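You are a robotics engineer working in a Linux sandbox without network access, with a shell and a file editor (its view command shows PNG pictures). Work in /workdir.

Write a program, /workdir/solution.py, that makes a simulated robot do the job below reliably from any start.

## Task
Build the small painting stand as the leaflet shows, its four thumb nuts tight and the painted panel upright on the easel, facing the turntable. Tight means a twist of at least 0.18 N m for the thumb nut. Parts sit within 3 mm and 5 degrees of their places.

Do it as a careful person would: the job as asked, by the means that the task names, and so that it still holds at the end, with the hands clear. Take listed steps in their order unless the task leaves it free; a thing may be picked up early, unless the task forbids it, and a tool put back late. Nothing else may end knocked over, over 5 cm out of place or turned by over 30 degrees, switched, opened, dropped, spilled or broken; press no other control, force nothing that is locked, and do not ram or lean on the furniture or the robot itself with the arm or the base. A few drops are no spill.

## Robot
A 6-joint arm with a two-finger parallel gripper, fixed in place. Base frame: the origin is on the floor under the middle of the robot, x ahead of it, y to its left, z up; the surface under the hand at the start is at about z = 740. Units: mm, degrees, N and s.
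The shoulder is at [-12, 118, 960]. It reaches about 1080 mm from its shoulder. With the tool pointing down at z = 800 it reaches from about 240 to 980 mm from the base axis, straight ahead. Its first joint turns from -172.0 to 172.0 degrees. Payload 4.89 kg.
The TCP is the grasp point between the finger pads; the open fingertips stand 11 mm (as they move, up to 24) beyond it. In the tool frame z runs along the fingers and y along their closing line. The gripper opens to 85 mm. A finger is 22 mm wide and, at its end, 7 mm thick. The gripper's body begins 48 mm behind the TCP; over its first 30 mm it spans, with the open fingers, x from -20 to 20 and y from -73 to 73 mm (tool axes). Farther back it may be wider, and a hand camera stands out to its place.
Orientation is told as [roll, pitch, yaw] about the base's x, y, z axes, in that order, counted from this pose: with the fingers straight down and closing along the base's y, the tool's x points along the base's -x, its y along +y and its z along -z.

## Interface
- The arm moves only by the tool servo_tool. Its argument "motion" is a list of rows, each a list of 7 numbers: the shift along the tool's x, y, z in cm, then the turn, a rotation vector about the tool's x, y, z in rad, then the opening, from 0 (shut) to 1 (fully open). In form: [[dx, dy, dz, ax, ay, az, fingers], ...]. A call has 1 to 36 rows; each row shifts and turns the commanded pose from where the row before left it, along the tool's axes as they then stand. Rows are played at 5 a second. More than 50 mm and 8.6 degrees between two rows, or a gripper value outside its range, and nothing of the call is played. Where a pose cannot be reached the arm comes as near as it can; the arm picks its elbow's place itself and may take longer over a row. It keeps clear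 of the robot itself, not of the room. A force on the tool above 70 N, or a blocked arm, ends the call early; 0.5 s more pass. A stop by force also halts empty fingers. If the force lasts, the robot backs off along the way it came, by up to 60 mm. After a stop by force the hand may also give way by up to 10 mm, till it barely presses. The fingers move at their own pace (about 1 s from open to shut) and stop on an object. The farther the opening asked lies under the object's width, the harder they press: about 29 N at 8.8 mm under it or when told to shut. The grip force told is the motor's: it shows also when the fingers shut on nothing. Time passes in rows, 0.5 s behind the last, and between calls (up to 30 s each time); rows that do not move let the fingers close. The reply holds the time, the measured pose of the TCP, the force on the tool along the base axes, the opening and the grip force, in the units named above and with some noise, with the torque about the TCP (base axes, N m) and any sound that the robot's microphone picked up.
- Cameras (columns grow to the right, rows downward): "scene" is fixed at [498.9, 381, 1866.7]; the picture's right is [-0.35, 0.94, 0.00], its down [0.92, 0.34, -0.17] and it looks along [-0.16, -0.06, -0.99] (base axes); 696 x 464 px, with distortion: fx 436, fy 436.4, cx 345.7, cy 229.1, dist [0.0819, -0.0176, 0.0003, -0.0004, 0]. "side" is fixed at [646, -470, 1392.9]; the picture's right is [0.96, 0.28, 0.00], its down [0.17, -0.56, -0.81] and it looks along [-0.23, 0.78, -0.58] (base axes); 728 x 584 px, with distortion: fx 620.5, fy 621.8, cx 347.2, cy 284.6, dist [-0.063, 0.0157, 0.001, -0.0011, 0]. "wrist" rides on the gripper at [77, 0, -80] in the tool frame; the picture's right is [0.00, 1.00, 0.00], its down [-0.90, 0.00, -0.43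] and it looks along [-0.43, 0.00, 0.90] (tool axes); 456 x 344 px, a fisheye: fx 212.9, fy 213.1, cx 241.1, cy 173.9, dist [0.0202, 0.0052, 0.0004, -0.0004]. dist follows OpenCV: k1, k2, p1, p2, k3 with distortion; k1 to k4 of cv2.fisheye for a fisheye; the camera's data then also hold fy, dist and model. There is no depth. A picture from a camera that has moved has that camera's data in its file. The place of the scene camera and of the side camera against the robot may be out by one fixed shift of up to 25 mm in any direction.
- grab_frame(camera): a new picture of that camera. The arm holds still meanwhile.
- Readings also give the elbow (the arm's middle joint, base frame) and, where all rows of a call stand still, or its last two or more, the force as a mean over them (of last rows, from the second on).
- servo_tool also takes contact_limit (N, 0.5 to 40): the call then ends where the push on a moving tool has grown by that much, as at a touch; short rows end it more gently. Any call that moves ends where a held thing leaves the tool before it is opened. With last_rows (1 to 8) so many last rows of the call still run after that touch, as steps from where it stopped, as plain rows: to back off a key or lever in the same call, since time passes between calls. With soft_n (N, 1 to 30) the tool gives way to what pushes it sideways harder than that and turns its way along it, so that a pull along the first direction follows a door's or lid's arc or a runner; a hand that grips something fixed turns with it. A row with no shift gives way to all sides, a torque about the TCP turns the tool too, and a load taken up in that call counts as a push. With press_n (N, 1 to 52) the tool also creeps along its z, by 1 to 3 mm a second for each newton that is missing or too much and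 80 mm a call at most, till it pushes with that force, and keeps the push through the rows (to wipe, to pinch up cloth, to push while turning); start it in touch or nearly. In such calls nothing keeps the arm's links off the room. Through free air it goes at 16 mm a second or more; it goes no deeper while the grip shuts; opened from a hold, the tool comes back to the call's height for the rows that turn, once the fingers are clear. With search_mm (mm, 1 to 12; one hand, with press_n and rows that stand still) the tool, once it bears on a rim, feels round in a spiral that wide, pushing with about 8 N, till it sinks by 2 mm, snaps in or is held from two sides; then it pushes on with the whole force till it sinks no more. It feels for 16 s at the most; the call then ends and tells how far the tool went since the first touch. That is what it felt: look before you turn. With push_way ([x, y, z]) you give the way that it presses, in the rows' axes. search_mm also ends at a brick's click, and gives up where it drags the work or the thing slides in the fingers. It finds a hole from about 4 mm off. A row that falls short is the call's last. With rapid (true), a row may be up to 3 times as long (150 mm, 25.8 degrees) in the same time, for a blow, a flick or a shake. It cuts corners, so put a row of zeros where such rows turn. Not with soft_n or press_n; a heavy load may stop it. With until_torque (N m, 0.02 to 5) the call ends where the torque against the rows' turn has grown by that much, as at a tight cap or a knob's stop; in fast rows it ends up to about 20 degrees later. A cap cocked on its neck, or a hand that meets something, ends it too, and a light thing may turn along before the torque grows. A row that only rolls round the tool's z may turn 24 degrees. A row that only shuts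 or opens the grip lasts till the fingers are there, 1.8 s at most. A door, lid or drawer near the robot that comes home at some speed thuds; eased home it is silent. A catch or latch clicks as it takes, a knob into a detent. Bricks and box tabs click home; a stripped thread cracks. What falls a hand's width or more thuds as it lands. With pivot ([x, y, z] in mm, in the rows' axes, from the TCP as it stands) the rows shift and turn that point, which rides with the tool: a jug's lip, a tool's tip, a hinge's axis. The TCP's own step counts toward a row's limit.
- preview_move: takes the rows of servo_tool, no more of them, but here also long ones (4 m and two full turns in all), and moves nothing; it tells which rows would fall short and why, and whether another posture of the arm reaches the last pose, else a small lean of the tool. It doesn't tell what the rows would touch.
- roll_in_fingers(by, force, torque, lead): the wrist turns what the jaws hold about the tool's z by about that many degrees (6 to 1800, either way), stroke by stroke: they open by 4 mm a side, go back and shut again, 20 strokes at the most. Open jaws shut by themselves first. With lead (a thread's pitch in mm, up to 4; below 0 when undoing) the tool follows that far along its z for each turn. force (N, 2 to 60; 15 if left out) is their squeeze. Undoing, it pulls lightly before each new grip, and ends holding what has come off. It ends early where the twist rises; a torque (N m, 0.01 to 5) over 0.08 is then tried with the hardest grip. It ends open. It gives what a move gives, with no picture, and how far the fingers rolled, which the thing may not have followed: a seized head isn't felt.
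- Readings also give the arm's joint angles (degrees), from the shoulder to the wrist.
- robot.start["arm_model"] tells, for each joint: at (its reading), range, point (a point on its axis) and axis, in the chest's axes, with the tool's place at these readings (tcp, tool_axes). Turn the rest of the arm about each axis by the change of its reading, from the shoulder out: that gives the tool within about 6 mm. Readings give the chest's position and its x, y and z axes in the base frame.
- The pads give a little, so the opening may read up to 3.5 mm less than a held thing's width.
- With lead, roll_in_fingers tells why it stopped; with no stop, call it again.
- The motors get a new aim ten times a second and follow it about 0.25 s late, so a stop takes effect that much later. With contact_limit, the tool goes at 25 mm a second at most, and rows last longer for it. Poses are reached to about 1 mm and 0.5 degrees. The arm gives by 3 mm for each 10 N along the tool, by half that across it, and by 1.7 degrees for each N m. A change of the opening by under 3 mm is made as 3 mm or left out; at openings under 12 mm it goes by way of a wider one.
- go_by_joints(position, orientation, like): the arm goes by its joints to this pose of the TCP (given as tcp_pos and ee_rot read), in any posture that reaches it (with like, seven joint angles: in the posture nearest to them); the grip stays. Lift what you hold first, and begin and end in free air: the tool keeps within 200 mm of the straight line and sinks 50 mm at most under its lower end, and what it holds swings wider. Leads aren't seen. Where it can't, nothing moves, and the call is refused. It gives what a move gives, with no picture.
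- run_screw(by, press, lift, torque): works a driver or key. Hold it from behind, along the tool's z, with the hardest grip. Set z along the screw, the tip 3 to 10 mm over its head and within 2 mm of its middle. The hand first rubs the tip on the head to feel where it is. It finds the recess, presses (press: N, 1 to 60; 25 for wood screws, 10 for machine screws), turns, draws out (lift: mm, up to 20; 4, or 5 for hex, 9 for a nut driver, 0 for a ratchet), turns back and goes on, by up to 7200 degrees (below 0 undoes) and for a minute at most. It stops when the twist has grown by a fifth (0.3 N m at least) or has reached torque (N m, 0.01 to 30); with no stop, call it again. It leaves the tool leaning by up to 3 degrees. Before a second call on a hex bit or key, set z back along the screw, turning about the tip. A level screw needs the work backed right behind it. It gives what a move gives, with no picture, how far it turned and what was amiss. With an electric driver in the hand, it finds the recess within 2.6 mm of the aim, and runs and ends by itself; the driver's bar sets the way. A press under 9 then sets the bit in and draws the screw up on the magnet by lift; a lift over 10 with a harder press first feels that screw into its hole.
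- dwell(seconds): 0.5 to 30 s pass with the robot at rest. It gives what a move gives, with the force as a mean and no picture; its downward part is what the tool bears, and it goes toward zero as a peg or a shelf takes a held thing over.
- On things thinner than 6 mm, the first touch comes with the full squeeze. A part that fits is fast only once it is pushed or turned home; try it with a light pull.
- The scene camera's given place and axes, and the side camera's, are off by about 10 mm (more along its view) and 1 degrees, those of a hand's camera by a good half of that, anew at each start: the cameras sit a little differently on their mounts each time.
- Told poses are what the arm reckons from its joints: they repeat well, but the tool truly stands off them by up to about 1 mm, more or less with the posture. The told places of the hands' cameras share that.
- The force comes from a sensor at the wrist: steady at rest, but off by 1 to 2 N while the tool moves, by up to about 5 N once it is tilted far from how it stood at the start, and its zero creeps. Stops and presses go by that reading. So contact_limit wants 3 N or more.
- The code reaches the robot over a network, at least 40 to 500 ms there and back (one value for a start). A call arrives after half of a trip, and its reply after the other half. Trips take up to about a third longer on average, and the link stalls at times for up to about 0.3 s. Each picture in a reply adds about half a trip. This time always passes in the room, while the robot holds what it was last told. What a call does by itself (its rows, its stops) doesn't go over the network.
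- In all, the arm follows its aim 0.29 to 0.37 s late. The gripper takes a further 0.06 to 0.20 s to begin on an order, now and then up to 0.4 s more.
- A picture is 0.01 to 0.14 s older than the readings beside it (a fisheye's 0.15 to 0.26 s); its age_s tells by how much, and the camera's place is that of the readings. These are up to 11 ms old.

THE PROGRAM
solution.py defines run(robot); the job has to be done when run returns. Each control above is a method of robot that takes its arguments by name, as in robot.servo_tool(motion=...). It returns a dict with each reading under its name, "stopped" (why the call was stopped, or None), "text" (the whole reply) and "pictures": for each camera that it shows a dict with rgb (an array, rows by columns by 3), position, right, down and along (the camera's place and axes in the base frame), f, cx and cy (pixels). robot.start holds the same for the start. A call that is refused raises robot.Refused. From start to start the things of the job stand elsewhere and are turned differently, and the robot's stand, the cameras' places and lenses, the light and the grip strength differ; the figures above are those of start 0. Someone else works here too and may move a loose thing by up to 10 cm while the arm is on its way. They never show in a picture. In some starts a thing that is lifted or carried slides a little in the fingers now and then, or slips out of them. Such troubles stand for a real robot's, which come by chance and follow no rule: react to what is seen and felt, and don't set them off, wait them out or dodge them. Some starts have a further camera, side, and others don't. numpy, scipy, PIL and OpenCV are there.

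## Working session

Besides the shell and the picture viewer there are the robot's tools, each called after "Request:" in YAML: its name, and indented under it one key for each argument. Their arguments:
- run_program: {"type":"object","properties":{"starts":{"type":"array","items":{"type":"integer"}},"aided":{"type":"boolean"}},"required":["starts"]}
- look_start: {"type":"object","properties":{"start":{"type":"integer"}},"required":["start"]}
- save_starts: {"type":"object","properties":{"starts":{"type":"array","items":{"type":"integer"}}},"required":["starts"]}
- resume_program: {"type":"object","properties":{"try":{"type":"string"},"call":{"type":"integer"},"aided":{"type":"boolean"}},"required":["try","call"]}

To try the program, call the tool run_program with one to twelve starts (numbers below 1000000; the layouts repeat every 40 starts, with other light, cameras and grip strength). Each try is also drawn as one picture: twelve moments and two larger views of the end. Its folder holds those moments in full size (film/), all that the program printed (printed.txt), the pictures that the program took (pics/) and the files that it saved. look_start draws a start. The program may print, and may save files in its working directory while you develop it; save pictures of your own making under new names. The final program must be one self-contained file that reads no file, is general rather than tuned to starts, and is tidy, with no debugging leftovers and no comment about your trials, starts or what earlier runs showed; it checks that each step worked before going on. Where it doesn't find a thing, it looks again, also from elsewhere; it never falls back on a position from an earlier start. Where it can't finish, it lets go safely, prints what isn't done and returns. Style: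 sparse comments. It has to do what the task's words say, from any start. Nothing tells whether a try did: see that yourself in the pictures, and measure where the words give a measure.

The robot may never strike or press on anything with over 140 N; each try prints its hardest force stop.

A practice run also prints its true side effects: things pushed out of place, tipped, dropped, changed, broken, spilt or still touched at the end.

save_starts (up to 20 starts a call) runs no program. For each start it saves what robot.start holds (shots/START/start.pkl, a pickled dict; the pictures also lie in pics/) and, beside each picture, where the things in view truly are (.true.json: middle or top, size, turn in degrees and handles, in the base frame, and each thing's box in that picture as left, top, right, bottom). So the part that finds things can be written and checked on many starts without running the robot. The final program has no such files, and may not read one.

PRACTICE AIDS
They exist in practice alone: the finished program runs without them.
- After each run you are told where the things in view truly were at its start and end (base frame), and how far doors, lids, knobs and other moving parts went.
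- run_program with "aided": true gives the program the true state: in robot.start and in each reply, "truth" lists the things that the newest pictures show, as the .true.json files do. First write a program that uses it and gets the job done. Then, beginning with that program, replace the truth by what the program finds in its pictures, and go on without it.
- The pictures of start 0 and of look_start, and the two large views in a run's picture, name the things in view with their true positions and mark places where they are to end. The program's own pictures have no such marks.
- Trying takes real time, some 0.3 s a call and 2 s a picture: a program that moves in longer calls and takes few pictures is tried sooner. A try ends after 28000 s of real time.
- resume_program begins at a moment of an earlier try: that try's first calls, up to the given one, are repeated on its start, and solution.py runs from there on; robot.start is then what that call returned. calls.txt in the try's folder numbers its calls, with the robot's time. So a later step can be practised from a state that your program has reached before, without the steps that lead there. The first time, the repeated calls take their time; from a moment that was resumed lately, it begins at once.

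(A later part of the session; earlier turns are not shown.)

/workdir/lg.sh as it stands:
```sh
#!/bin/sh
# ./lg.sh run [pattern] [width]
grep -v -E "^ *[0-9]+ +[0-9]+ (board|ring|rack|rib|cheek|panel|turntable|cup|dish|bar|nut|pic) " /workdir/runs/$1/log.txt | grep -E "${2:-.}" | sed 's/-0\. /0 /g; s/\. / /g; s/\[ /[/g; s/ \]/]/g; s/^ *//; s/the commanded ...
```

```bash
cd /workdir && cat src/i_grips.py src/f_room.py src/b_parts.py src/c_hand.py
```

```text
# ---------------------------------------------------------------- choosing a grip

Grip = collections.namedtuple('Grip', 'pose width cost')
Seat = collections.namedtuple('Seat', 'pose depth')
Plan = collections.namedtuple('Plan', 'cost grip pick pick_opening seat place place_opening')

# A point between the pads, the closing line, the width there, how far the fingertips may pass the point
# (None for a plate that lies flat and is taken by its edges) and a cost.
HOLDS = {
    'rib': [((0, y, 16), X, 6, 6, abs(y) / 20) for y in (0, -15, 15, -30, 30, -45, 45, -58, 58)]
    + [((0, y, 13), Z, 26, None, 3) for y in (0, -18, 18, -68, 68)],
    'cheek': [((0, 9, 100), X, 6, 6, 0), ((0, 7, 85), X, 6, 6, 0.2), ((0, 5, 66), X, 6, 6, 1),
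              ((0, 4.5, 62), unit(Y - 0.108 * Z), 33, None, 3)],
    'bar': [((x, 0, 14), Y, 6, 6, abs(x) / 20) for x in (0, -15, 15, -30, 30, -42, 42, -52, 52)]
    + [((x, 0, 11), Z, 22, None, 3 + abs(x) / 50) for x in (0, -30, 30, -60, 60)],
    'panel': [((x, 0, 160), Y, 4, 10, abs(x) / 20) for x in (0, -25, 25)],
    'deck': [((0, 2, -4), X, 24, 8, 0)],
    'ring': [((-0.5, 0, -3), X, 31, 2.2, 0)],
    'nut': [((0, 0, 10), X, 26, 5.5, 0)],
    'cup': [((0, 0, 40), X, 50, 8, 0)],
    'dish': [((0, 0, 13), X, 52, 4, 0)],
    'turntable': [((0, 0, 14), X, 54, 3.5, 0)],
}
BACK_OFF = 60


@functools.cache
def grips(kind):
    found, shape = [], SHAPES[kind]
    for point, closing, width, depth, cost in HOLDS[kind]:
        across, tip = unit(np.cross(closing, Y if abs(closing[0]) > 0.9 else X)), tip_reach(width)
        pad = np.array([(x, width / 2 - 1, tip - z) for x in range(-9, 10, 2) for z in np.arange(0.5, 30)])
        ways = [closing] if shape.round else [closing, -closing]
        for degrees, y, short in itertools.product(range(0, 360, 10), ways, (0, 2.5, 5) if depth and depth > 2.5 else (0,)):
            z = turn(closing, degrees) @ across
            T = pose(point + ((depth or 0) - short - tip) * z, np.c_[np.cross(y, z), y, z])
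            if depth is None:
                down = shape.axes[2] * np.sign(shape.axes[2] @ z)
                T = shifted(T, down * (shape.half - 1 - (apply(T, hand_skin(width)) @ down).max()))
            area = 2 * min((shape.distance(apply(T, pad * (1, side, 1))) < 0).sum() for side in (1, -1))
            free = area > 24 and shape.distance(apply(T, hand_skin(width + 8))).min() > 1
            if free and (kind not in ('deck', 'ring') or z[2] < -0.999):
                found.append(Grip(T, width, cost + 0.6 * short + 3 * ramp(area, 90, 24)))
    return found


def twins(kind, T):
    """The poses that leave the part looking the same."""
    if SHAPES[kind].round:
        if T[2, 2] < 0.999:
            T = T @ pose(R=turn(Z, heading(T[2, :2]) - 90))
        return [T @ pose(R=turn(Z, spin)) for spin in range(0, 360, 15)]
    return [T, T @ HALF_TURN] if kind in ('rib', 'bar') else [T]


def upward(T):
    """The way that a part leaves its place."""
    return T[:3, 2] if T[2, 2] > 0.95 else Z


def backed(T, distance=BACK_OFF):
    return T @ pose((0, 0, -distance))


class Access:
    """The ways that the hand can get at a part in any of the given seats."""

    def __init__(self, arm, room, thing, seats, lean_limit=72, lean_cost=0.05):
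        self.arm, self.grips, self.check = arm, grips(thing.kind), functools.cache(self.check)
        self.obstacles = Obstacles(room.solids(thing), room.table)
        self.options = [(seat, U) for seat in seats for U in twins(thing.kind, seat.pose)]
        tools = np.array([U for _, U in self.options]) @ np.array([grip.pose for grip in self.grips])[:, None]
        lean = np.degrees(np.arccos(np.clip(-tools[..., 2, 2], -1, 1)))
        roll = np.degrees(np.arctan2(tools[..., 1, 0], tools[..., 0, 0])
                          - np.arctan2(tools[..., 1, 3], tools[..., 0, 3]))
        lowest = np.array([(T[:, 2, :3] @ hand_skin(grip.width + 8)[::3].T).min(1) + T[:, 2, 3]
                           for T, grip in zip(tools, self.grips)])
        self.costs = np.where((lean < lean_limit) & (lowest > room.table + 0.5),
                              lean * lean_cost + np.abs(wrap(roll - 180)) / 400, np.inf)
        for bad in thing.bad_grips:
            alike = np.abs((tools[..., :3, 1:3] * bad[:3, 1:3]).sum(-2)).min(-1) > 0.92
            self.costs += 3 * alike * (np.linalg.norm(tools[..., :3, 3] - bad[:3, 3], axis=-1) < 12)

    def check(self, g, n):
        """The cost of a tight fit and the opening to come in with."""
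        grip, U = self.grips[g], self.options[n][1]
        T, found = U @ grip.pose, (np.inf, None)
        if self.obstacles.gap(apply(T, hand_skin(grip.width + 8)[::23]), 1) < 0.5:
            return found
        others = [backed(T), shifted(T, 35 * upward(U)), backed(T, 25)]
        if not all(self.arm.clearance(V, np.zeros((1, 3)), self.obstacles, 2) > -9 for V in others[:2] + [T]):
            return found
        for extra, play in ((0, 14), (1, 8)):
            opening = min(grip.width + play, FULL_OPEN)
            skin = hand_skin(opening)
            gap = self.arm.clearance(T, skin, self.obstacles, 6)
            if gap > 0.5:
                gap = min(gap, self.obstacles.gap(apply(T, hand_skin(grip.width)), 6),
                          *(self.arm.clearance(V, skin, self.obstacles, 8) - 1 for V in others))
            if gap > 0.5:
                found = min(found, (extra + 2.5 * ramp(gap, 5, 0.5), opening))
            if gap > 3.5 or gap < -3:
                break
        return found

    def best(self, g):
        """For grip number g: the cost, the opening and the number of the option."""
        found = (np.inf, None, None)
        for n in np.argsort(self.costs[g])[:40]:
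            if self.costs[g, n] >= found[0] - 0.3:
                break
            cost, opening = self.check(g, n)
            if cost + self.costs[g, n] < found[0]:
                found = (cost + self.costs[g, n], opening, n)
        return found

    def rule_out(self, seat):
        self.costs[:, [other is seat for other, _ in self.options]] = np.inf


def plan_transfer(source, target):
    """The cheapest way to take a part from where it lies to one of the target's seats, or None."""
    floor = source.costs.min(1) + target.costs.min(1) + [grip.cost for grip in source.grips]
    plan = None
    for g in np.argsort(floor):
        if floor[g] >= (plan.cost - 0.3 if plan else np.inf):
            break
        pick_cost, pick_opening, m = source.best(g)
        if pick_opening:
            place_cost, place_opening, n = target.best(g)
            cost = source.grips[g].cost + pick_cost + place_cost
            if place_opening and (not plan or cost < plan.cost):
                plan = Plan(cost, source.grips[g], source.options[m][1], pick_opening, *target.options[n],
                            place_opening)
    return plan


def stations(room, thing):
    """Places to set a part down for a new grip, as lists of seats, the more upright ones first."""
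    kind, shape, obstacles = thing.kind, thing.shape, Obstacles(room.solids(thing))
    rack, spots = room.all('rack')[0].pose, []
    for x, y, space in sorted(room.spots, key=lambda s: abs(np.hypot(*s[:2]) - 600) / 4 - min(s[2], 110)):
        if len(spots) < 4 and space > shape.radius and all(np.hypot(x - a, y - b) > 90 for a, b in spots):
            if obstacles.gap(np.array([(x, y, room.table + 8)]), 200) > shape.radius + 10:
                spots.append((x, y))

    def on_table(R, yaws):
        return [Seat(resting(kind, turn(Z, yaw) @ R, x, y, room.table), 0) for x, y in spots for yaw in yaws]

    def in_rack(places, depth):
        parts = Obstacles(room.solids(thing, *room.all('rack')))
        return [Seat(rack @ T, depth) for T in places if parts.gap(apply(rack @ T, shape.P)) > 5]

    if shape.round:
        return [on_table(UPRIGHT, [0]), on_table(ON_SIDE, range(0, 360, 30))]
    own_places = [T for other, T in RACK_PLACES if other == kind]
    as_it_lies = on_table(thing.pose[:3, :3], range(0, 360, 30))
    if kind in ('cheek', 'panel'):
        return [in_rack(own_places, 13), as_it_lies]
    if kind in ('bar', 'rib'):
        lying = UPRIGHT if kind == 'bar' else turn(Z, 90)
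        on_end = [resting(kind, turn(Y, a) @ lying, x, *BAR_SLOTS[0][1:3, 3]) for x in (0, -30, 30) for a in (90, -90)]
        return [in_rack(own_places or BAR_SLOTS[:1], 7), on_table(UPRIGHT, range(0, 180, 30)), in_rack(on_end, 7),
                as_it_lies]
    return [as_it_lies]


def plan_move(arm, room, thing, seat):
    """The first move of a chain that ends in the seat; on the way the part may be set down for a new grip."""
    ladder = [[seat]] + [seats for seats in stations(room, thing) if seats]

    @functools.cache
    def target(rung):
        if rung:
            return Access(arm, room, thing, ladder[rung])
        return Access(arm, room, thing, ladder[0], 3 if thing.kind == 'nut' else 24, 0.15)

    def first_move(start, rungs):
        source = Access(arm, room, thing, [start])
        for rung, _ in itertools.product(range(rungs), range(12)):
            plan = plan_transfer(source, target(rung))
            if plan and (rung == 0 or first_move(plan.seat, rung)):
                return plan
            if plan:
                target(rung).rule_out(plan.seat)
        return None

    return first_move(Seat(thing.pose, 0), len(ladder))


# ---------------------------------------------------------------- what stands on the table

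class Trouble(Exception):
    """A step didn't go as planned."""


class Thing:
    def __init__(self, kind, T):
        self.kind, self.shape, self.pose = kind, SHAPES[kind], T
        self.seat, self.tries, self.bad_grips = None, 0, []

    @property
    def middle(self):
        return apply(self.pose, self.shape.middle)


class Room:
    def __init__(self, table):
        self.table, self.things, self.spots = table, [], np.zeros((0, 3))

    def add(self, kind, T):
        self.things.append(Thing(kind, T))
        return self.things[-1]

    def all(self, *kinds):
        return [thing for thing in self.things if thing.kind in kinds]

    def solids(self, *without):
        things = [thing for thing in self.things if thing not in without]
        return ([(thing.shape, thing.pose) for thing in things]
                + [(SHAPES['stud'], thing.pose @ pose(p)) for thing in things if thing.kind == 'base'
                   for p in NUT_SEATS])

    def floor(self, p, *without):
        """The height of what a small thing at p would stand on."""
        tops = [thing.pose[2, 3] for thing in self.all('base', 'deck', 'rack', 'board') if thing not in without
                and (np.abs(apply(inv(thing.pose), p)[:2]) < thing.shape.high[:2]).all()]
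        return max(tops, default=self.table)


class Obstacles:
    def __init__(self, solids, table=-np.inf):
        self.solids, self.table = [(shape, inv(T)) for shape, T in solids], table
        corners = [apply(T, list(itertools.product(*zip(shape.low, shape.high)))) for shape, T in solids]
        self.low = np.array([c.min(0) for c in corners]).reshape(-1, 3)
        self.high = np.array([c.max(0) for c in corners]).reshape(-1, 3)

    def gap(self, P, limit=25.0):
        """The least distance of the points from any obstacle, up to limit."""
        gap = min(limit, P[:, 2].min() - self.table)
        near = ((self.low < P.max(0) + limit) & (self.high > P.min(0) - limit)).all(1)
        for k in np.flatnonzero(near):
            shape, to_shape = self.solids[k]
            q, pad = apply(to_shape, P), max(gap, 0)
            q = q[((q > shape.low - pad) & (q < shape.high + pad)).all(1)]
            if len(q):
                gap = min(gap, shape.distance(q).min())
        return gap


# ---------------------------------------------------------------- the kit
# The stand's frame lies on top of the base plate, with its front towards -y.

CORNERS = [(sx * 70, sy * 90) for sx in (1, -1) for sy in (1, -1)]
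DECK_TOP, RING_TOP = 34, 40
THREAD, STUD = 7, 13  # how far the thread and the stud stand above a nut's seat
NUT_SEATS = [(x, y, RING_TOP if x > 0 else DECK_TOP) for x, y in CORNERS]
CHEEK_Y, EASEL_LEAN = 62.0, 11.5

RIB_OUTLINE = [(-72, 0), (-60, 0), (-60, -3.5), (-58.5, -5), (-31.5, -5), (-30, -3.5), (-30, 0), (30, 0),
               (30, -3.5), (31.5, -5), (58.5, -5), (60, -3.5), (60, 0), (72, 0), (72, 26), (-72, 26)]
CHEEK_OUTLINE = [(-40, 0), (-17, 0), (-17, -11), (-16, -12), (22, -12), (23, -11), (23, 0), (40, 0), (40, 48),
                 (34, 48), (32.2, 46), (32.2, 38), (25.6, 38), (25.6, 46), (23.8, 48), (21, 48), (21, 120),
                 (15.6, 120), (13.8, 118), (13.8, 110), (7.2, 110), (7.2, 118), (5.4, 120), (0, 120), (-24.2, 10),
                 (-29.5, 10), (-30.7, 24), (-33.9, 27), (-40, 24)]
BAR_OUTLINE = [(-62, 0), (-53.5, 0), (-51.3, 4), (-51.3, 10), (-44.7, 10), (-44.7, 4), (-42.5, 0), (42.5, 0),
               (44.7, 4), (44.7, 10), (51.3, 10), (51.3, 4), (53.5, 0), (62, 0), (62, 22), (-62, 22)]
RING_OUTLINE = ([(-16, -102), (15, -102), (15, -66), (18, -63), (22, -62)] + arc(46, -40, 32, -132, 132)
                + [(20, -18), (15, -14), (15, 13), (19, 16)] + arc(40, 40, 26, -128, 128)
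                + [(19, 63), (15, 67), (15, 102), (-16, 102)])

SHAPES = {
    'base': Plate([rounded(85, 105, 6)] + [rectangle(x, y / 2, 3.3, 15.5) for x, y in CORNERS],
                  -8, 0, face_edges=True),
    'deck': Plate([rounded(85, 105, 6), arc(0, -58, 6.4)] + [arc(x, y, 4.6) for x, y in CORNERS]
                  + [rectangle(s * 26, 2, 14, 18) for s in (1, -1)]
                  + [rectangle(s * 48, 65, 3.3, 20.5) for s in (1, -1)], -8, 0, face_edges=True),
    'ring': Plate([RING_OUTLINE, arc(0, 90, 4.6), arc(0, -90, 4.6), arc(46, -40, 21.5), arc(40, 40, 15.4)],
                  -6, 0, face_edges=True),
    'rib': Plate([RIB_OUTLINE], -3, 3, (Y, Z, X)),
    'cheek': Plate([CHEEK_OUTLINE], -3, 3, (Y, Z, X)),
    'bar': Plate([BAR_OUTLINE], -3, 3, (X, Z, -Y)),
    'panel': Plate([rectangle(0, 89, 63.5, 89)], -2, 2, (X, Z, -Y)),
    'nut': Turned([(4, 0), (9, 0), (9, 4), (12.9, 4), (12.9, 16), (4, 16)]),
    'cup': Turned([(0, 0), (18, 0), (21, 4), (21, 26), (25, 26), (25, 52), (23, 52), (23, 28), (19, 28), (19, 4),
                   (0, 4)]),
    'dish': Turned([(0, 0), (13, 0), (15, 2), (15, 6), (26, 6), (26, 19), (23.5, 19), (23.5, 9), (0, 9)]),
    'turntable': Turned([(0, 0), (4.8, 0), (6, 1.2), (6, 8), (27, 8), (27, 20), (0, 20)]),
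    'stud': Turned([(0, -DECK_TOP), (4, -DECK_TOP), (4, STUD), (0, STUD)]),
    'rack': Plate([rectangle(0, 0, 78, 152)] + [rectangle(0, y, 62.5, 3.3) for y in (42, 82)], -18, 0,
                  face_edges=True, step=4),
    'board': Plate([rectangle(0, 0, 43, 162)], -12, 0, face_edges=True, step=4),
    'deck rest': Plate([[(-75, -82), (75, -82), (75, -70), (-65, -70), (-65, 68), (75, 68), (75, 82), (-75, 82)]],
                       -22, -9, step=20),
    'ring rest': Plate([[(-36, -82), (48, -82), (48, -64), (-25, -64), (-25, 68), (48, 68), (48, 82), (-36, 82)]],
                       -20, -11, step=20),
    'leaflet': Plate([rectangle(0, 151.5, 220, 151.5)], -1, 1, (X, Z, -Y), step=8),
    'wall': Plate([rectangle(0, 50, 900, 50)], 0, 900, step=200),
}


# ---------------------------------------------------------------- the robot's own body

DOWN = np.diag([-1.0, 1.0, -1.0])
CAMERA = pose((77, 0, -80), turn(Z, 90) @ turn(X, -25.5))
FULL_OPEN, WRIST = 85.0, 58.0
MAST = (24, 31, 42, 75, 90, 105, 130), (-45, -18, -15, -13, -7, -2, 6)  # how far the upper arm may lean back


def tip_reach(opening):
    return np.interp(opening, (0, 10, 25, 40, 54, 70, 85), (24.1, 24.3, 23.9, 22.6, 20.4, 16.4, 10.9))


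def finger_boxes(opening):
    """The fingers and the palm as (low, high) boxes in the tool frame."""
    w, tip, spread = opening / 2, tip_reach(opening), opening / FULL_OPEN
    joint, knuckle = w + 23 + 8 * spread, 62 + 7 * spread
    side = [(8.5, w, w + 7.5, tip - 3, tip), (11, w, w + 7.5, tip - 8, tip - 3),
            (11, w, w + 13.5, tip - 40, tip - 8), (17, w, joint, tip - 54, tip - 38)]
    for s in (0.25, 0.5, 0.75, 1):
        outer, z = joint + s * (knuckle - joint), tip - 46 - s * (42 + 14 * spread)
        side.append((19, max(0, w * (1 - s) - 8), outer, z - 10, z + 9))
    boxes = [((-x, y0, z0), (x, y1, z1)) for x, y0, y1, z0, z1 in side]
    boxes += [((-x, -y1, z0), (x, -y0, z1)) for x, y0, y1, z0, z1 in side]
    return np.array(boxes + [((-20, -50, -95), (20, 50, -48))], float)


def box_skin(low, high, step=6):
    axes = [np.linspace(a, b, int((b - a) / step) + 2) for a, b in zip(low, high)]
    P = np.stack(np.meshgrid(*axes), -1).reshape(-1, 3)
    return P[(np.isclose(P, low) | np.isclose(P, high)).any(1)]


HAND_BODY = np.vstack([box_skin((62, -21, -122), (104, 21, -73)), box_skin((35, -9, -135), (75, 9, -106)),
                       box_skin((-60, -25, -135), (-33, 25, -79)),
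                       [(x, y, z) for x, y in arc(0, 0, 39) for z in range(-85, -200, -10)]])
HAND_SKINS = {}


def hand_skin(opening):
    key = round(opening)
    if key not in HAND_SKINS:
        HAND_SKINS[key] = np.vstack([box_skin(*box) for box in finger_boxes(key)] + [HAND_BODY])
    return HAND_SKINS[key]


def tool_pose(tcp, yaw, lean=0.0):
    """The hand pointing down, its camera behind it as seen along yaw; lean swings the fingers forward."""
    return pose(tcp, turn(Z, yaw) @ turn(Y, -lean) @ DOWN)


class Linkage:
    """Joint angles and wrist places for a tool pose, in the posture that the arm starts in."""

    def __init__(self, start):
        model = start['arm_model']
        p = np.array(model['point'], float)
        side = np.array(model['axis'][1], float)
        self.foot = p[0] + start['chest position']
        self.upper, self.fore = (np.linalg.norm(d - (d @ side) * side) for d in (p[3] - p[1], p[4] - p[3]))
        self.offset, self.wrist_offset = (p[5] - p[0]) @ side, (p[5] - p[4]) @ side
        self.wrist = abs((p[6] - p[5]) @ model['axis'][5])
        self.hand = (np.array(model['tcp']) - p[5]) @ model['axis'][6]
        self.limits = np.array(model['range'], float)[[0, 1, 3, 4, 5, 6]]

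    def solve(self, T, margin=4):
        """Returns (joint angles, points along the wrist and forearm), or None where out of reach."""
        along = T[:3, 2]
        w3 = T[:3, 3] - self.hand * along - self.foot
        radius = np.hypot(*w3[:2])
        if radius < self.offset + 60:
            return None
        q1 = heading(w3) - np.degrees(np.arcsin(self.offset / radius))
        out, side = turn(Z, q1).T[:2]
        q5 = angle(side, along)
        axis = unit(np.cross(along, side))
        w2 = w3 - self.wrist * axis
        r, h = w2 @ out, w2[2]
        cos = (r * r + h * h - self.upper ** 2 - self.fore ** 2) / (2 * self.upper * self.fore)
        if not -1 < cos < np.cos(np.radians(14)) or not 22 < q5 < 158:
            return None
        q3 = np.arccos(cos)
        q2 = np.arctan2(r, h) - np.arctan2(self.fore * np.sin(q3), self.upper + self.fore * np.cos(q3))
        q4 = q2 + q3 + np.arctan2(axis[2], axis @ out)
        q6 = np.arctan2(np.cross(axis, -T[:3, 0]) @ along, axis @ -T[:3, 0])
        q = np.r_[q1, np.degrees([q2, q3, q4]), q5, np.degrees(q6)]
        if (q < self.limits[:, 0] + margin).any() or (q > self.limits[:, 1] - margin).any():
            return None
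        if q[2] > 156 or q[1] < np.interp(q1, *MAST):
            return None
        w1 = w2 - self.wrist_offset * side
        elbow = self.upper * (np.sin(q2) * out + np.cos(q2) * Z)
        links = [w3, w3 - 30 * along, w2, w2 - 30 * axis, (w1 + w2) / 2, w1, w1 - 30 * side]
        return q, self.foot + np.array(links + [w1 + (elbow - w1) * s for s in (0.2, 0.4, 0.6)])
```

```bash
cd /workdir && ./lg.sh 022_start21 "RUN|TIGHT|turn |STEP|CK" 170 | tail -60
```

```text
105   214 STEP 3 ring
129   264 CK 4 cpu 70.75
129   264 STEP 4 nut
153   305 CK 5 cpu 74.15
153   305 STEP 5 nut
177   344 CK 6 cpu 77.60
177   344 STEP 6 nut
201   380 CK 7 cpu 79.54
201   380 STEP 7 nut
225   420 CK 8 cpu 81.72
225   420 STEP 8 tighten
231   438 turn 319.80  [-0.1 -0.2 -0.3] [0.4 -0.8 0.1] 25.20
236   452 turn 320.60  [-0.8 -2.6 -0.2] [-0.1 -1.9 0.3] 25.90
241   465 turn 320.20  [-0.8 0.3 -2] [0 -1.5 0.1] 25.50
246   477 turn 320.20  [0 0.5 -2.4] [-0.3 -0.5 -0.1] 25.20
251   490 turn 320.00  [-0.3 0 -2.4] [0.3 -0.6 0] 25.90
256   502 turn 320.10  [0.1 0 -2] [0.4 -0.1 0] 25.90
261   515 turn 238.70 stopped in row 12: the torque grew by the amount asked; the commanded pose is now the meas [-0.2 -0.3 0.3] [-0.3 -1 -0.1] 25.20
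263   517 RUN (2159.6, True) 1.00
268   533 turn 280.10  [-0.3 0.4 -2.2] [-0.4 -1 -0.1] 25.20
273   546 turn 280.10  [-1 -2.6 0] [-0.1 -1.4 0.3] 25.50
278   559 turn 279.70  [-0.5 -0.2 -2.4] [0.9 -1.1 -0.2] 25.90
283   571 turn 280.20  [-0.6 0.4 -2.1] [-0.2 -1 -0.1] 25.20
288   584 turn 280.20  [-1.1 -3.1 0.1] [0.8 -1 0.4] 25.50
293   596 turn 280.10  [-0.6 -3 0.3] [0.5 0.1 0.2] 25.90
298   609 turn 280.50  [-2.2 -2.8 -0.4] [-3.1 -1.7 0.3] 25.20
303   619 turn 196.60 stopped in row 10: the torque grew by the amount asked; the commanded pose is now the meas [0.5 -0.2 0.3] [0.5 -0.1 -0.6] 25.50
305   621 RUN (2157.5, True) 1.01
311   640 turn 320.00  [-0.6 -0.1 -2.5] [0.7 -1.3 -0.1] 25.90
316   654 turn 319.90  [-0.3 0.6 -2.7] [-0.6 -1 -0.1] 25.20
321   669 turn 319.80  [-0.3 0.8 -2.3] [-0.9 -0.8 0] 25.50
326   682 turn 320.00  [-0.2 0.1 -2.3] [-0.2 -1.2 0] 25.90
331   696 turn 320.30  [-0.9 -1.8 0.3] [-1.7 -3.7 0.5] 25.20
336   707 turn 320.00  [0.1 -3 -2.6] [0.1 -0.9 0] 25.50
341   719 turn 236.30 stopped in row 12: the torque grew by the amount asked; the commanded pose is now the meas [-0.2 -0.4 0.2] [-0.2 -1 -0.5] 25.90
343   722 RUN (2156.3, True) 1.01
348   738 turn 319.60  [-0.2 0.3 -2.5] [0.2 -0.7 0.3] 25.50
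353   751 turn 319.70  [-0.5 0.6 -2.4] [-0.6 -1.1 -0.1] 25.90
358   765 turn 320.20  [-0.7 0.3 -2.9] [0 -1.8 0] 25.50
363   778 turn 320.20  [-0.5 -0.2 -0.7] [0.5 -1.4 0] 25.50
368   791 turn 320.00  [-0.2 0.4 -2.7] [-0.1 -1.1 0] 25.90
373   805 turn 319.80  [-0.5 0.6 -2.8] [-0.6 -1.3 -0.2] 25.50
378   816 turn 239.60 stopped in row 12: the torque grew by the amount asked; the commanded pose is now the meas [-0.5 0.6 -0.1] [-0.7 -0.8 -0.3] 25.50
380   819 RUN (2159.1, True) 1.00
385   832 turn 0.50 stopped in row 2: the torque grew by the amount asked; the commanded pose is now the measu [-0.2 1 0.5] [-2.3 -2.2 0] 25.20
387   834 TIGHT 0.07 (0.5, True) 1.00
392   843 turn 4.40 stopped in row 3: the torque grew by the amount asked; the commanded pose is now the measu [-0.5 0.6 -0.1] [-0.7 -0.5 -0.2] 25.50
394   845 TIGHT 0.07 (4.3999999999999915, True) 0.99
399   854 turn 0.70 stopped in row 2: the torque grew by the amount asked; the commanded pose is now the measu [0.1 0.3 -0.1] [-0.8 -0.9 -0.3] 25.50
401   857 TIGHT 0.07 (0.700000000000017, True) 1.01
406   864 turn 1.60 stopped in row 2: the torque grew by the amount asked; the commanded pose is now the measu [-1.2 0.7 0.9] [0.3 -0.7 -0.5] 25.50
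408   867 TIGHT 0.07 (1.5999999999999943, True) 1.00
413   874 turn 1.10 stopped in row 2: the torque grew by the amount asked; the commanded pose is now the measu [-0.3 0 0.3] [0.1 -0.7 -0.6] 25.20
415   877 TIGHT 0.07 (1.0999999999999943, True) 1.00
420   886 turn 0.70 stopped in row 2: the torque grew by the amount asked; the commanded pose is now the measu [-0.6 1 0.2] [-1.8 -1.9 -0.4] 25.20
422   888 TIGHT 0.07 (0.7000000000000028, True) 0.99
427   897 turn 1.80 stopped in row 2: the torque grew by the amount asked; the commanded pose is now the measu [0 0.9 0.6] [0.1 0.2 -0.5] 25.50
429   899 TIGHT 0.07 (1.8000000000000114, True) 1.00
434   907 turn 2.20 stopped in row 2: the torque grew by the amount asked; the commanded pose is now the measu [-0.7 0.4 0.4] [0.2 -2.1 -0.2] 25.20
436   910 TIGHT 0.07 (2.200000000000017, True) 0.99
```

```bash
cd /workdir && ls runs/022_start21 && cat runs/022_start21/printed.txt | tail -20; ./lg.sh 022_start21 "RUN|TIGHT|turn |STEP|CK" 170 | tail -n +60 | head -30; ./lg.sh 022_start0 "RUN|TIGHT|turn |STEP 8|CK 8" 150 | grep -v "turn 3[12]"
```

```text
calls.txt
ck0.pkl
ck1.pkl
ck2.pkl
ck3.pkl
ck4.pkl
ck5.pkl
ck6.pkl
ck7.pkl
ck8.pkl
film
film.png
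log.txt
pics
printed.txt
solution.py
  File "solution.py", line 1733, in run
    if j=='t': b.tighten()
               ~~~~~~~~~^^
  File "solution.py", line 1693, in tighten
    note('TIGHT', torque, self.turn_nut(nut, degrees, torque, step), self.gap_under(nut))
                          ~~~~~~~~~~~~~^^^^^^^^^^^^^^^^^^^^^^^^^^^^
  File "solution.py", line 1669, in turn_nut
    firm = bool(arm.play(arm.rolling(min(stroke, degrees - total), step) + [arm.row()], until_torque=torque))
                ~~~~~~~~^^^^^^^^^^^^^^^^^^^^^^^^^^^^^^^^^^^^^^^^^^^^^^^^^^^^^^^^^^^^^^^^^^^^^^^^^^^^^^^^^^^^
  File "solution.py", line 813, in play
    stopped = self.read(self.robot.servo_tool(motion=rows, **options))
                        ~~~~~~~~~~~~~~~~~~~~~^^^^^^^^^^^^^^^^^^^^^^^^
  File "solution.py", line 1721, in f
    o=getattr(s.r,n)(**k); CLOCK[1]+=1; CLOCK[0]=o.get('time',CLOCK[0])
           ~~~~~~~~~~~~^^
Refused: the rows must be a list of 1 to 36 entries
413   874 turn 1.10 stopped in row 2: the torque grew by the amount asked; the commanded pose is now the measu [-0.3 0 0.3] [0.1 -0.7 -0.6] 25.20
415   877 TIGHT 0.07 (1.0999999999999943, True) 1.00
420   886 turn 0.70 stopped in row 2: the torque grew by the amount asked; the commanded pose is now the measu [-0.6 1 0.2] [-1.8 -1.9 -0.4] 25.20
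422   888 TIGHT 0.07 (0.7000000000000028, True) 0.99
427   897 turn 1.80 stopped in row 2: the torque grew by the amount asked; the commanded pose is now the measu [0 0.9 0.6] [0.1 0.2 -0.5] 25.50
429   899 TIGHT 0.07 (1.8000000000000114, True) 1.00
434   907 turn 2.20 stopped in row 2: the torque grew by the amount asked; the commanded pose is now the measu [-0.7 0.4 0.4] [0.2 -2.1 -0.2] 25.20
436   910 TIGHT 0.07 (2.200000000000017, True) 0.99
230   517 CK 8 cpu 78.68
230   517 STEP 8 tighten
266   625 turn 240.00  [0.3 0.2 -2.5] [-0.1 -0.5 0.2] 25.30
268   628 RUN (2159.8999999999996, False) 1.00
303   730 turn 238.80  [0.3 -0.7 -1.7] [0.7 -0.2 0.1] 25.30
305   734 RUN (2159.9, False) 1.00
340   841 turn 226.90 stopped in row 11: the torque grew by the amount asked; the commanded pose is now the meas [-1.2 -1.6 0.8] [2 -1.4 -0.5] 25.30
342   844 RUN (2146.2, True) 1.04
377   951 turn 239.50 stopped in row 12: the torque grew by the amount asked; the commanded pose is now the meas [0 0 0.5] [-0.5 0.7 -0.5] 25.30
379   953 RUN (2157.6000000000004, True) 1.01
384   968 turn 1.60 stopped in row 2: the torque grew by the amount asked; the commanded pose is now the measu [-0.1 -0.3 1.5] [0.3 -0.6 -0.5] 25.30
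386   972 TIGHT 0.07 (1.5999999999999943, True) 1.00
391   982 turn 15.80 stopped in row 4: the torque grew by the amount asked; the commanded pose is now the measu [0.3 1 1.7] [-2 -0.3 -0.5] 25.30
393   984 TIGHT 0.07 (15.799999999999983, True) 0.96
398   994 turn 3.70 stopped in row 3: the torque grew by the amount asked; the commanded pose is now the measu [0.4 0.3 0.9] [-0.3 -0.7 -0.5] 25.90
400   996 TIGHT 0.07 (3.6999999999999886, True) 1.03
405  1006 turn 0.90 stopped in row 2: the torque grew by the amount asked; the commanded pose is now the measu [0.6 0.2 0.6] [-1 0.6 -0.5] 25.30
407  1009 TIGHT 0.07 (0.9000000000000057, True) 1.00
412  1018 turn 5.90 stopped in row 3: the torque grew by the amount asked; the commanded pose is now the measu [0.4 -0.8 0.4] [0.3 -0.3 -0.4] 25.30
414  1021 TIGHT 0.07 (5.900000000000006, True) 0.98
419  1030 turn 1.50 stopped in row 2: the torque grew by the amount asked; the commanded pose is now the measu [0.6 -1.7 1.4] [1.1 0.8 -0.6] 25.90
421  1033 TIGHT 0.07 (1.5, True) 0.95
426  1042 turn 2.10 stopped in row 2: the torque grew by the amount asked; the commanded pose is now the measu [0.7 -1.2 1.7] [1.2 0.7 -0.6] 25.90
428  1045 TIGHT 0.07 (2.0999999999999943, True) 1.02
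433  1055 turn 8.60 stopped in row 3: the torque grew by the amount asked; the commanded pose is now the measu [0.2 -0.8 2] [1.4 0.7 -1.2] 25.30
435  1058 TIGHT 0.07 (8.600000000000023, True) 0.98
```

```bash
cd /workdir && ./lg.sh 022_start27 "." 230 | sed -n '/STEP 3/,$p'; echo; ./lg.sh 022_start15 "." 230 | sed -n '/STEP 7/,$p'
```

```text
109   236 STEP 3 ring
115   248 inspect ring <[723.5 267.4 759.4 0 0 -50.6] d[0 0 0 0 0 0.] e0.97 c0.79 s0.88 n708>
119   260 pick <[723.2 267.5 759.5 0 0 -50.6] d[-0.2 0.2 0.1 0 0 0] e0.95 c0.70 s0.82 n306> 4.42 [-0.5 0 18.2 180 0 90]
124   268 grip 30.80 41.90 [-0.8 0.3 0.8] [0 -0.4 -0.2 0.1 0.2 0.1]
128   279 hold <[383.1 516.7 825.5 0.1 -0.2 128.5] d[0 0 0 -0.1 0.2 0] e0.82 c0.56 s0.69 n154> <[383.1 516.7 825.8 -0.1 -0.3 128.6] d[0 0 -0.3 -0.1 -0.1 0] e0.82 c0.56 s0.69 n154>
128   279 stand deck <[426.7 461.9 783.9 0 0 128.8] d[0.1 -0.1 -0.8 0 0 0] e0.93 c0.91 s0.92 n298>
129   281 entry False 23.75 [-0.2 0.9 23.7 0.1 -0.1 -0.4] [-0.3 0.7 -0.4]
130   284 down True 6.75 [0.3 -0.1 6.8 -0.1 -0.3 -0.3] [0.2 0.5 1.3] [0.1 0 0.1]
131   296 search : [1.8, -1.1, -5.6] stopped in row 10:sank;  0.95 [-1 -0.8 1 -0.6 -2.9 0.4] [-1.2 1.9 0.3]
134   299 stand deck <[426.7 462.2 783.8 0 0 128.7] d[0 0.2 -0.5 0 0 -0.1] e0.92 c0.83 s0.88 n364>
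134   299 check <[384.3 515.8 792.7 -0.2 -0.7 128.7] d[1.3 -0.5 3 0.7 0.3 -0.1] e0.74 c0.45 s0.59 n292> [-1.1 -0.7 1.2 -0.6 -2.9 0.5]
138   305 check <[384.1 515.7 792.8 -0.4 -0.2 128.7] d[1.2 -0.6 2.8 0.4 -0.2 -0.1] e0.64 c0.50 s0.57 n628> [-1.1 -0.7 1.2 -0.6 -2.9 0.5]
140   309 check <[383.9 515.7 791.2 -0.2 -5.8 128.8] d[0.8 -0.5 4.3 4.6 3.5 -0.1] e0.79 c0.50 s0.64 n958> [-1.1 -0.7 1.2 -0.6 -2.9 0.5]
142   318 TROUBLE Trouble('it does not sit in its place')
148   333 inspect ring <[383.7 516.3 791.5 -0.1 -5.8 128.7] d[0 0 0 0.1 0.1 0] e0.81 c0.53 s0.67 n681>
148   333 TROUBLE Trouble('there is no room to grip it')
154   349 inspect ring <[383.7 516.1 791.6 0 -6 128.7] d[0 0 0 0 0 -0.] e0.81 c0.60 s0.71 n679>
154   349 TROUBLE Trouble('there is no room to grip it')
160   364 inspect ring <[383.7 516.3 791.5 0 -5.9 128.7] d[0 0 0 0 0 0.] e0.82 c0.46 s0.64 n681>
160   364 TROUBLE Trouble('there is no room to grip it')
166   381 inspect ring <[383.7 516.4 791.6 -0.1 -5.9 128.7] d[0 0 0 0 0 -0.] e0.82 c0.49 s0.65 n682>
166   381 TROUBLE Trouble('there is no room to grip it')
168   387 GIVE UP there is no room to grip it

228   420 STEP 7 nut
234   433 inspect nut <[772.8 117.3 751 66 3.7 72.7] d[1.9 -2 0.4 -10.8 -19.9 4.6] e0.85 c0.70 s0.76 n44>
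234   433 TROUBLE Trouble('there is no room to grip it')
240   449 inspect nut <[773 119.7 752.1 65.4 3.2 72.3] d[0.1 0.1 0.1 0.3 -0.6 -0.3] e0.81 c0.73 s0.75 n48>
240   449 TROUBLE Trouble('there is no room to grip it')
246   464 inspect nut <[773.8 119.6 751.6 61.1 -1.3 65.6] d[0.6 -0.1 -0.2 2.3 -5.5 -2.5] e0.78 c0.75 s0.75 n50>
246   464 TROUBLE Trouble('there is no room to grip it')
252   481 inspect nut <[774.1 119.4 750 58.3 -1.1 64.7] d[0.1 0.3 -1.2 -1.4 -2.4 0.1] e0.92 c0.82 s0.86 n45>
252   481 TROUBLE Trouble('there is no room to grip it')
258   498 inspect nut <[775.6 116 748.6 39.7 17.1 67.4] d[0.3 -3.4 -1.4 -24.1 -9.2 6.4] e0.72 c0.69 s0.70 n63>
258   498 TROUBLE Trouble('there is no room to grip it')
260   504 GIVE UP there is no room to grip it
```

```bash
cd /workdir && ls runs/022_start27/pics | tail -30 | head -20; ls runs/022_start15/pics | tail; cat tmp/dev.py; cat tmp/tr.py; ./lg.sh 022_start15 "." 200 | sed -n '/STEP 4/,/STEP 7/p' | grep -E "STEP|inspect|TROUBLE|cand"; grep -E "^ *[0-9]+ +[0-9]+ nut " runs/022_start15/log.txt
```

```text
140_wrist.json
140_wrist.png
144_wrist.json
144_wrist.png
155_wrist.json
155_wrist.png
162_wrist.json
162_wrist.png
166_wrist.json
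166_wrist.png
168_wrist.json
168_wrist.png
171_wrist.json
171_wrist.png
175_wrist.json
175_wrist.png
177_wrist.json
177_wrist.png
182_wrist.json
182_wrist.png
283_wrist.json
283_wrist.png
288_wrist.json
288_wrist.png
290_wrist.json
290_wrist.png
294_wrist.json
294_wrist.png
296_wrist.json
296_wrist.png
import pickle,glob,sys,os,json
src=''.join(open(f).read() for f in sorted(glob.glob('/workdir/src/[a-y]_*.py')))
exec(compile(src,'lib','exec'),globals())
np.set_printoptions(suppress=True,precision=2,linewidth=170)
def P6_(T):
    e=Rotation.from_matrix(T[:3,:3]).as_euler('xyz',degrees=True); return np.r_[T[:3,3],e].round(2)
def draw(view,items,k=3,crop=None,raw=False):
    im=cv2.resize(view.rgb[:,:,::-1],None,fx=k,fy=k,interpolation=cv2.INTER_CUBIC)
    pts=[]
    for kind,T in items:
        m=view.match(kind,T,1.5,[(SHAPES[a],b) for a,b in items if b is not T])
        if not len(m.P): continue
        uv=view.project(apply(T,m.P)); pts.append(uv)
        for u,w,o in zip(uv,m.weight,m.off):
            if not raw: cv2.circle(im,tuple(np.round(((u+.5)*k-.5)*16).astype(int).tolist()),14,(0,200,0) if w>0.2 and abs(o)<.8 else (0,0,255),-1,cv2.LINE_AA,4)
    if crop and pts:
        c=(np.vstack(pts).min(0)+np.vstack(pts).max(0))/2*k
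        im=cv2.getRectSubPix(im,crop,(float(c[0]),float(c[1])))
    return im
def sheet(ims,cols,name='/workdir/tmp/a.png'):
    ims=list(ims)
    while len(ims)%cols: ims.append(ims[0]*0)
    cv2.imwrite(name,np.vstack([np.hstack(ims[i:i+cols]) for i in range(0,len(ims),cols)]))
def load_survey(i):
    s=pickle.load(open(f'/workdir/shots/{i}/start.pkl','rb'))
    pics,base=pickle.load(open(f'/workdir/runs/015_start{i}/survey.pkl','rb'))
    m=Mount(); m.offsets=[np.zeros(3)]; views=[View(p,m,85) for p in pics]
    if os.path.exists(f'/workdir/tmp/room{i}.pkl'):
        items,table,m.fix=pickle.load(open(f'/workdir/tmp/room{i}.pkl','rb')); m.doubt=2
    else: items=None
    return s,views,base,items
def load_run(run,ck=0,src=None):
    d=pickle.load(open(f'/workdir/runs/{src or run}/ck{ck}.pkl','rb')); m=Mount(); m.offsets,m.fix,m.doubt,m.gain=d['mount']
    calls=[int(l.split()[0]) for l in open(f'/workdir/runs/{run}/calls.txt') if 'grab_frame' in l]
    fs=sorted(f for f in glob.glob(f'/workdir/runs/{run}/pics/*_wrist.json') if '000_' not in f); pics={}
    for c,f in zip(calls,fs):
        p=json.load(open(f)); p['rgb']=cv2.imread(f[:-4]+'png')[:,:,::-1].copy(); pics[c]=p
    return d,m,pics
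def room_of(d):
    r=Room(d['table']); r.spots=d['spots']
    for k,T,s in d['things']: r.add(k,T).seat=STEPS[s[0]] if s else None
    return r
import json,glob
def truth(i):
    T={}
    for f in sorted(glob.glob(f'/workdir/shots/{i}/pics/*.true.json')):
        for t in json.load(open(f))['things']:
            T[(t['name'],tuple(t['centre']))]=t
    return list(T.values())
if __name__=='__main__':
  for i in range(40):
    T=truth(i)
    o=[]
    for n in ['steel base plate','deck plate','ring arm','truss rib','easel cheek','cross bar','painted panel']:
        for t in T:
            if t['name']==n: o.append(f"{n.split()[-1][:4]}{tuple(int(x) for x in t['centre'])}{int(t['yaw'])}"+(f"t{t['tilt']}" if t['tilt'] else ''))
    print(i,len(T),' '.join(o).replace(', ',','))
  print(set((t['name'],tuple(t['size'])) for i in range(40) for t in truth(i)))
130   255 STEP 4 nut
136   264 inspect nut <[354.3 170.9 740.3 0 0 0] d[0 0 0 0 0 -0.] e0.98 c0.54 s0.76 n209>
154   294 STEP 5 nut
160   304 inspect nut <[293.2 478.4 753.4 90 0 -87.2] d[0 0 0 0 0 -0.1] e0.94 c0.58 s0.74 n246>
164   311 inspect nut <[293.5 478.5 752.7 90 0 -86.8] d[0.1 0 0 0 0 -0.3] e0.95 c0.75 s0.83 n244>
186   352 inspect nut <[338.1 -400 740.7 0 0 0] d[-0.1 0 0 0 0 0] e0.97 c0.60 s0.78 n214>
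204   381 STEP 6 nut
210   392 inspect nut <[642.9 358.6 741 0 0 0.4] d[-0.1 0 0 0 0 0] e0.95 c0.57 s0.76 n215>
228   420 STEP 7 nut
 29    44 nut <[354.6 170.6 741.5 -0.8 0.1 0. ] d[ 0.9 0.9 1.6 -0.8 0.1 0. ] e0.98 c0.68 s0.83 n416>
 29    44 nut <[641.8 358.5 739.2 -1.4 -0.8 0.1] d[ 0.6 1.3 -0.7 -1.4 -0.8 0.1] e0.97 c0.70 s0.83 n450>
 29    44 nut <[785.9 121.2 753.5 89. 0. -98.8] d[-0.6 2.6 0.9 0.3 1. 13.7] e0.86 c0.81 s0.82 n88>
 29    44 nut <[332.6 416.9 753.3 89.9 0. 26.1] d[-2.5 -0.2 0.6 -0.1 -0. 26.1] e0.85 c0.68 s0.75 n452>
```

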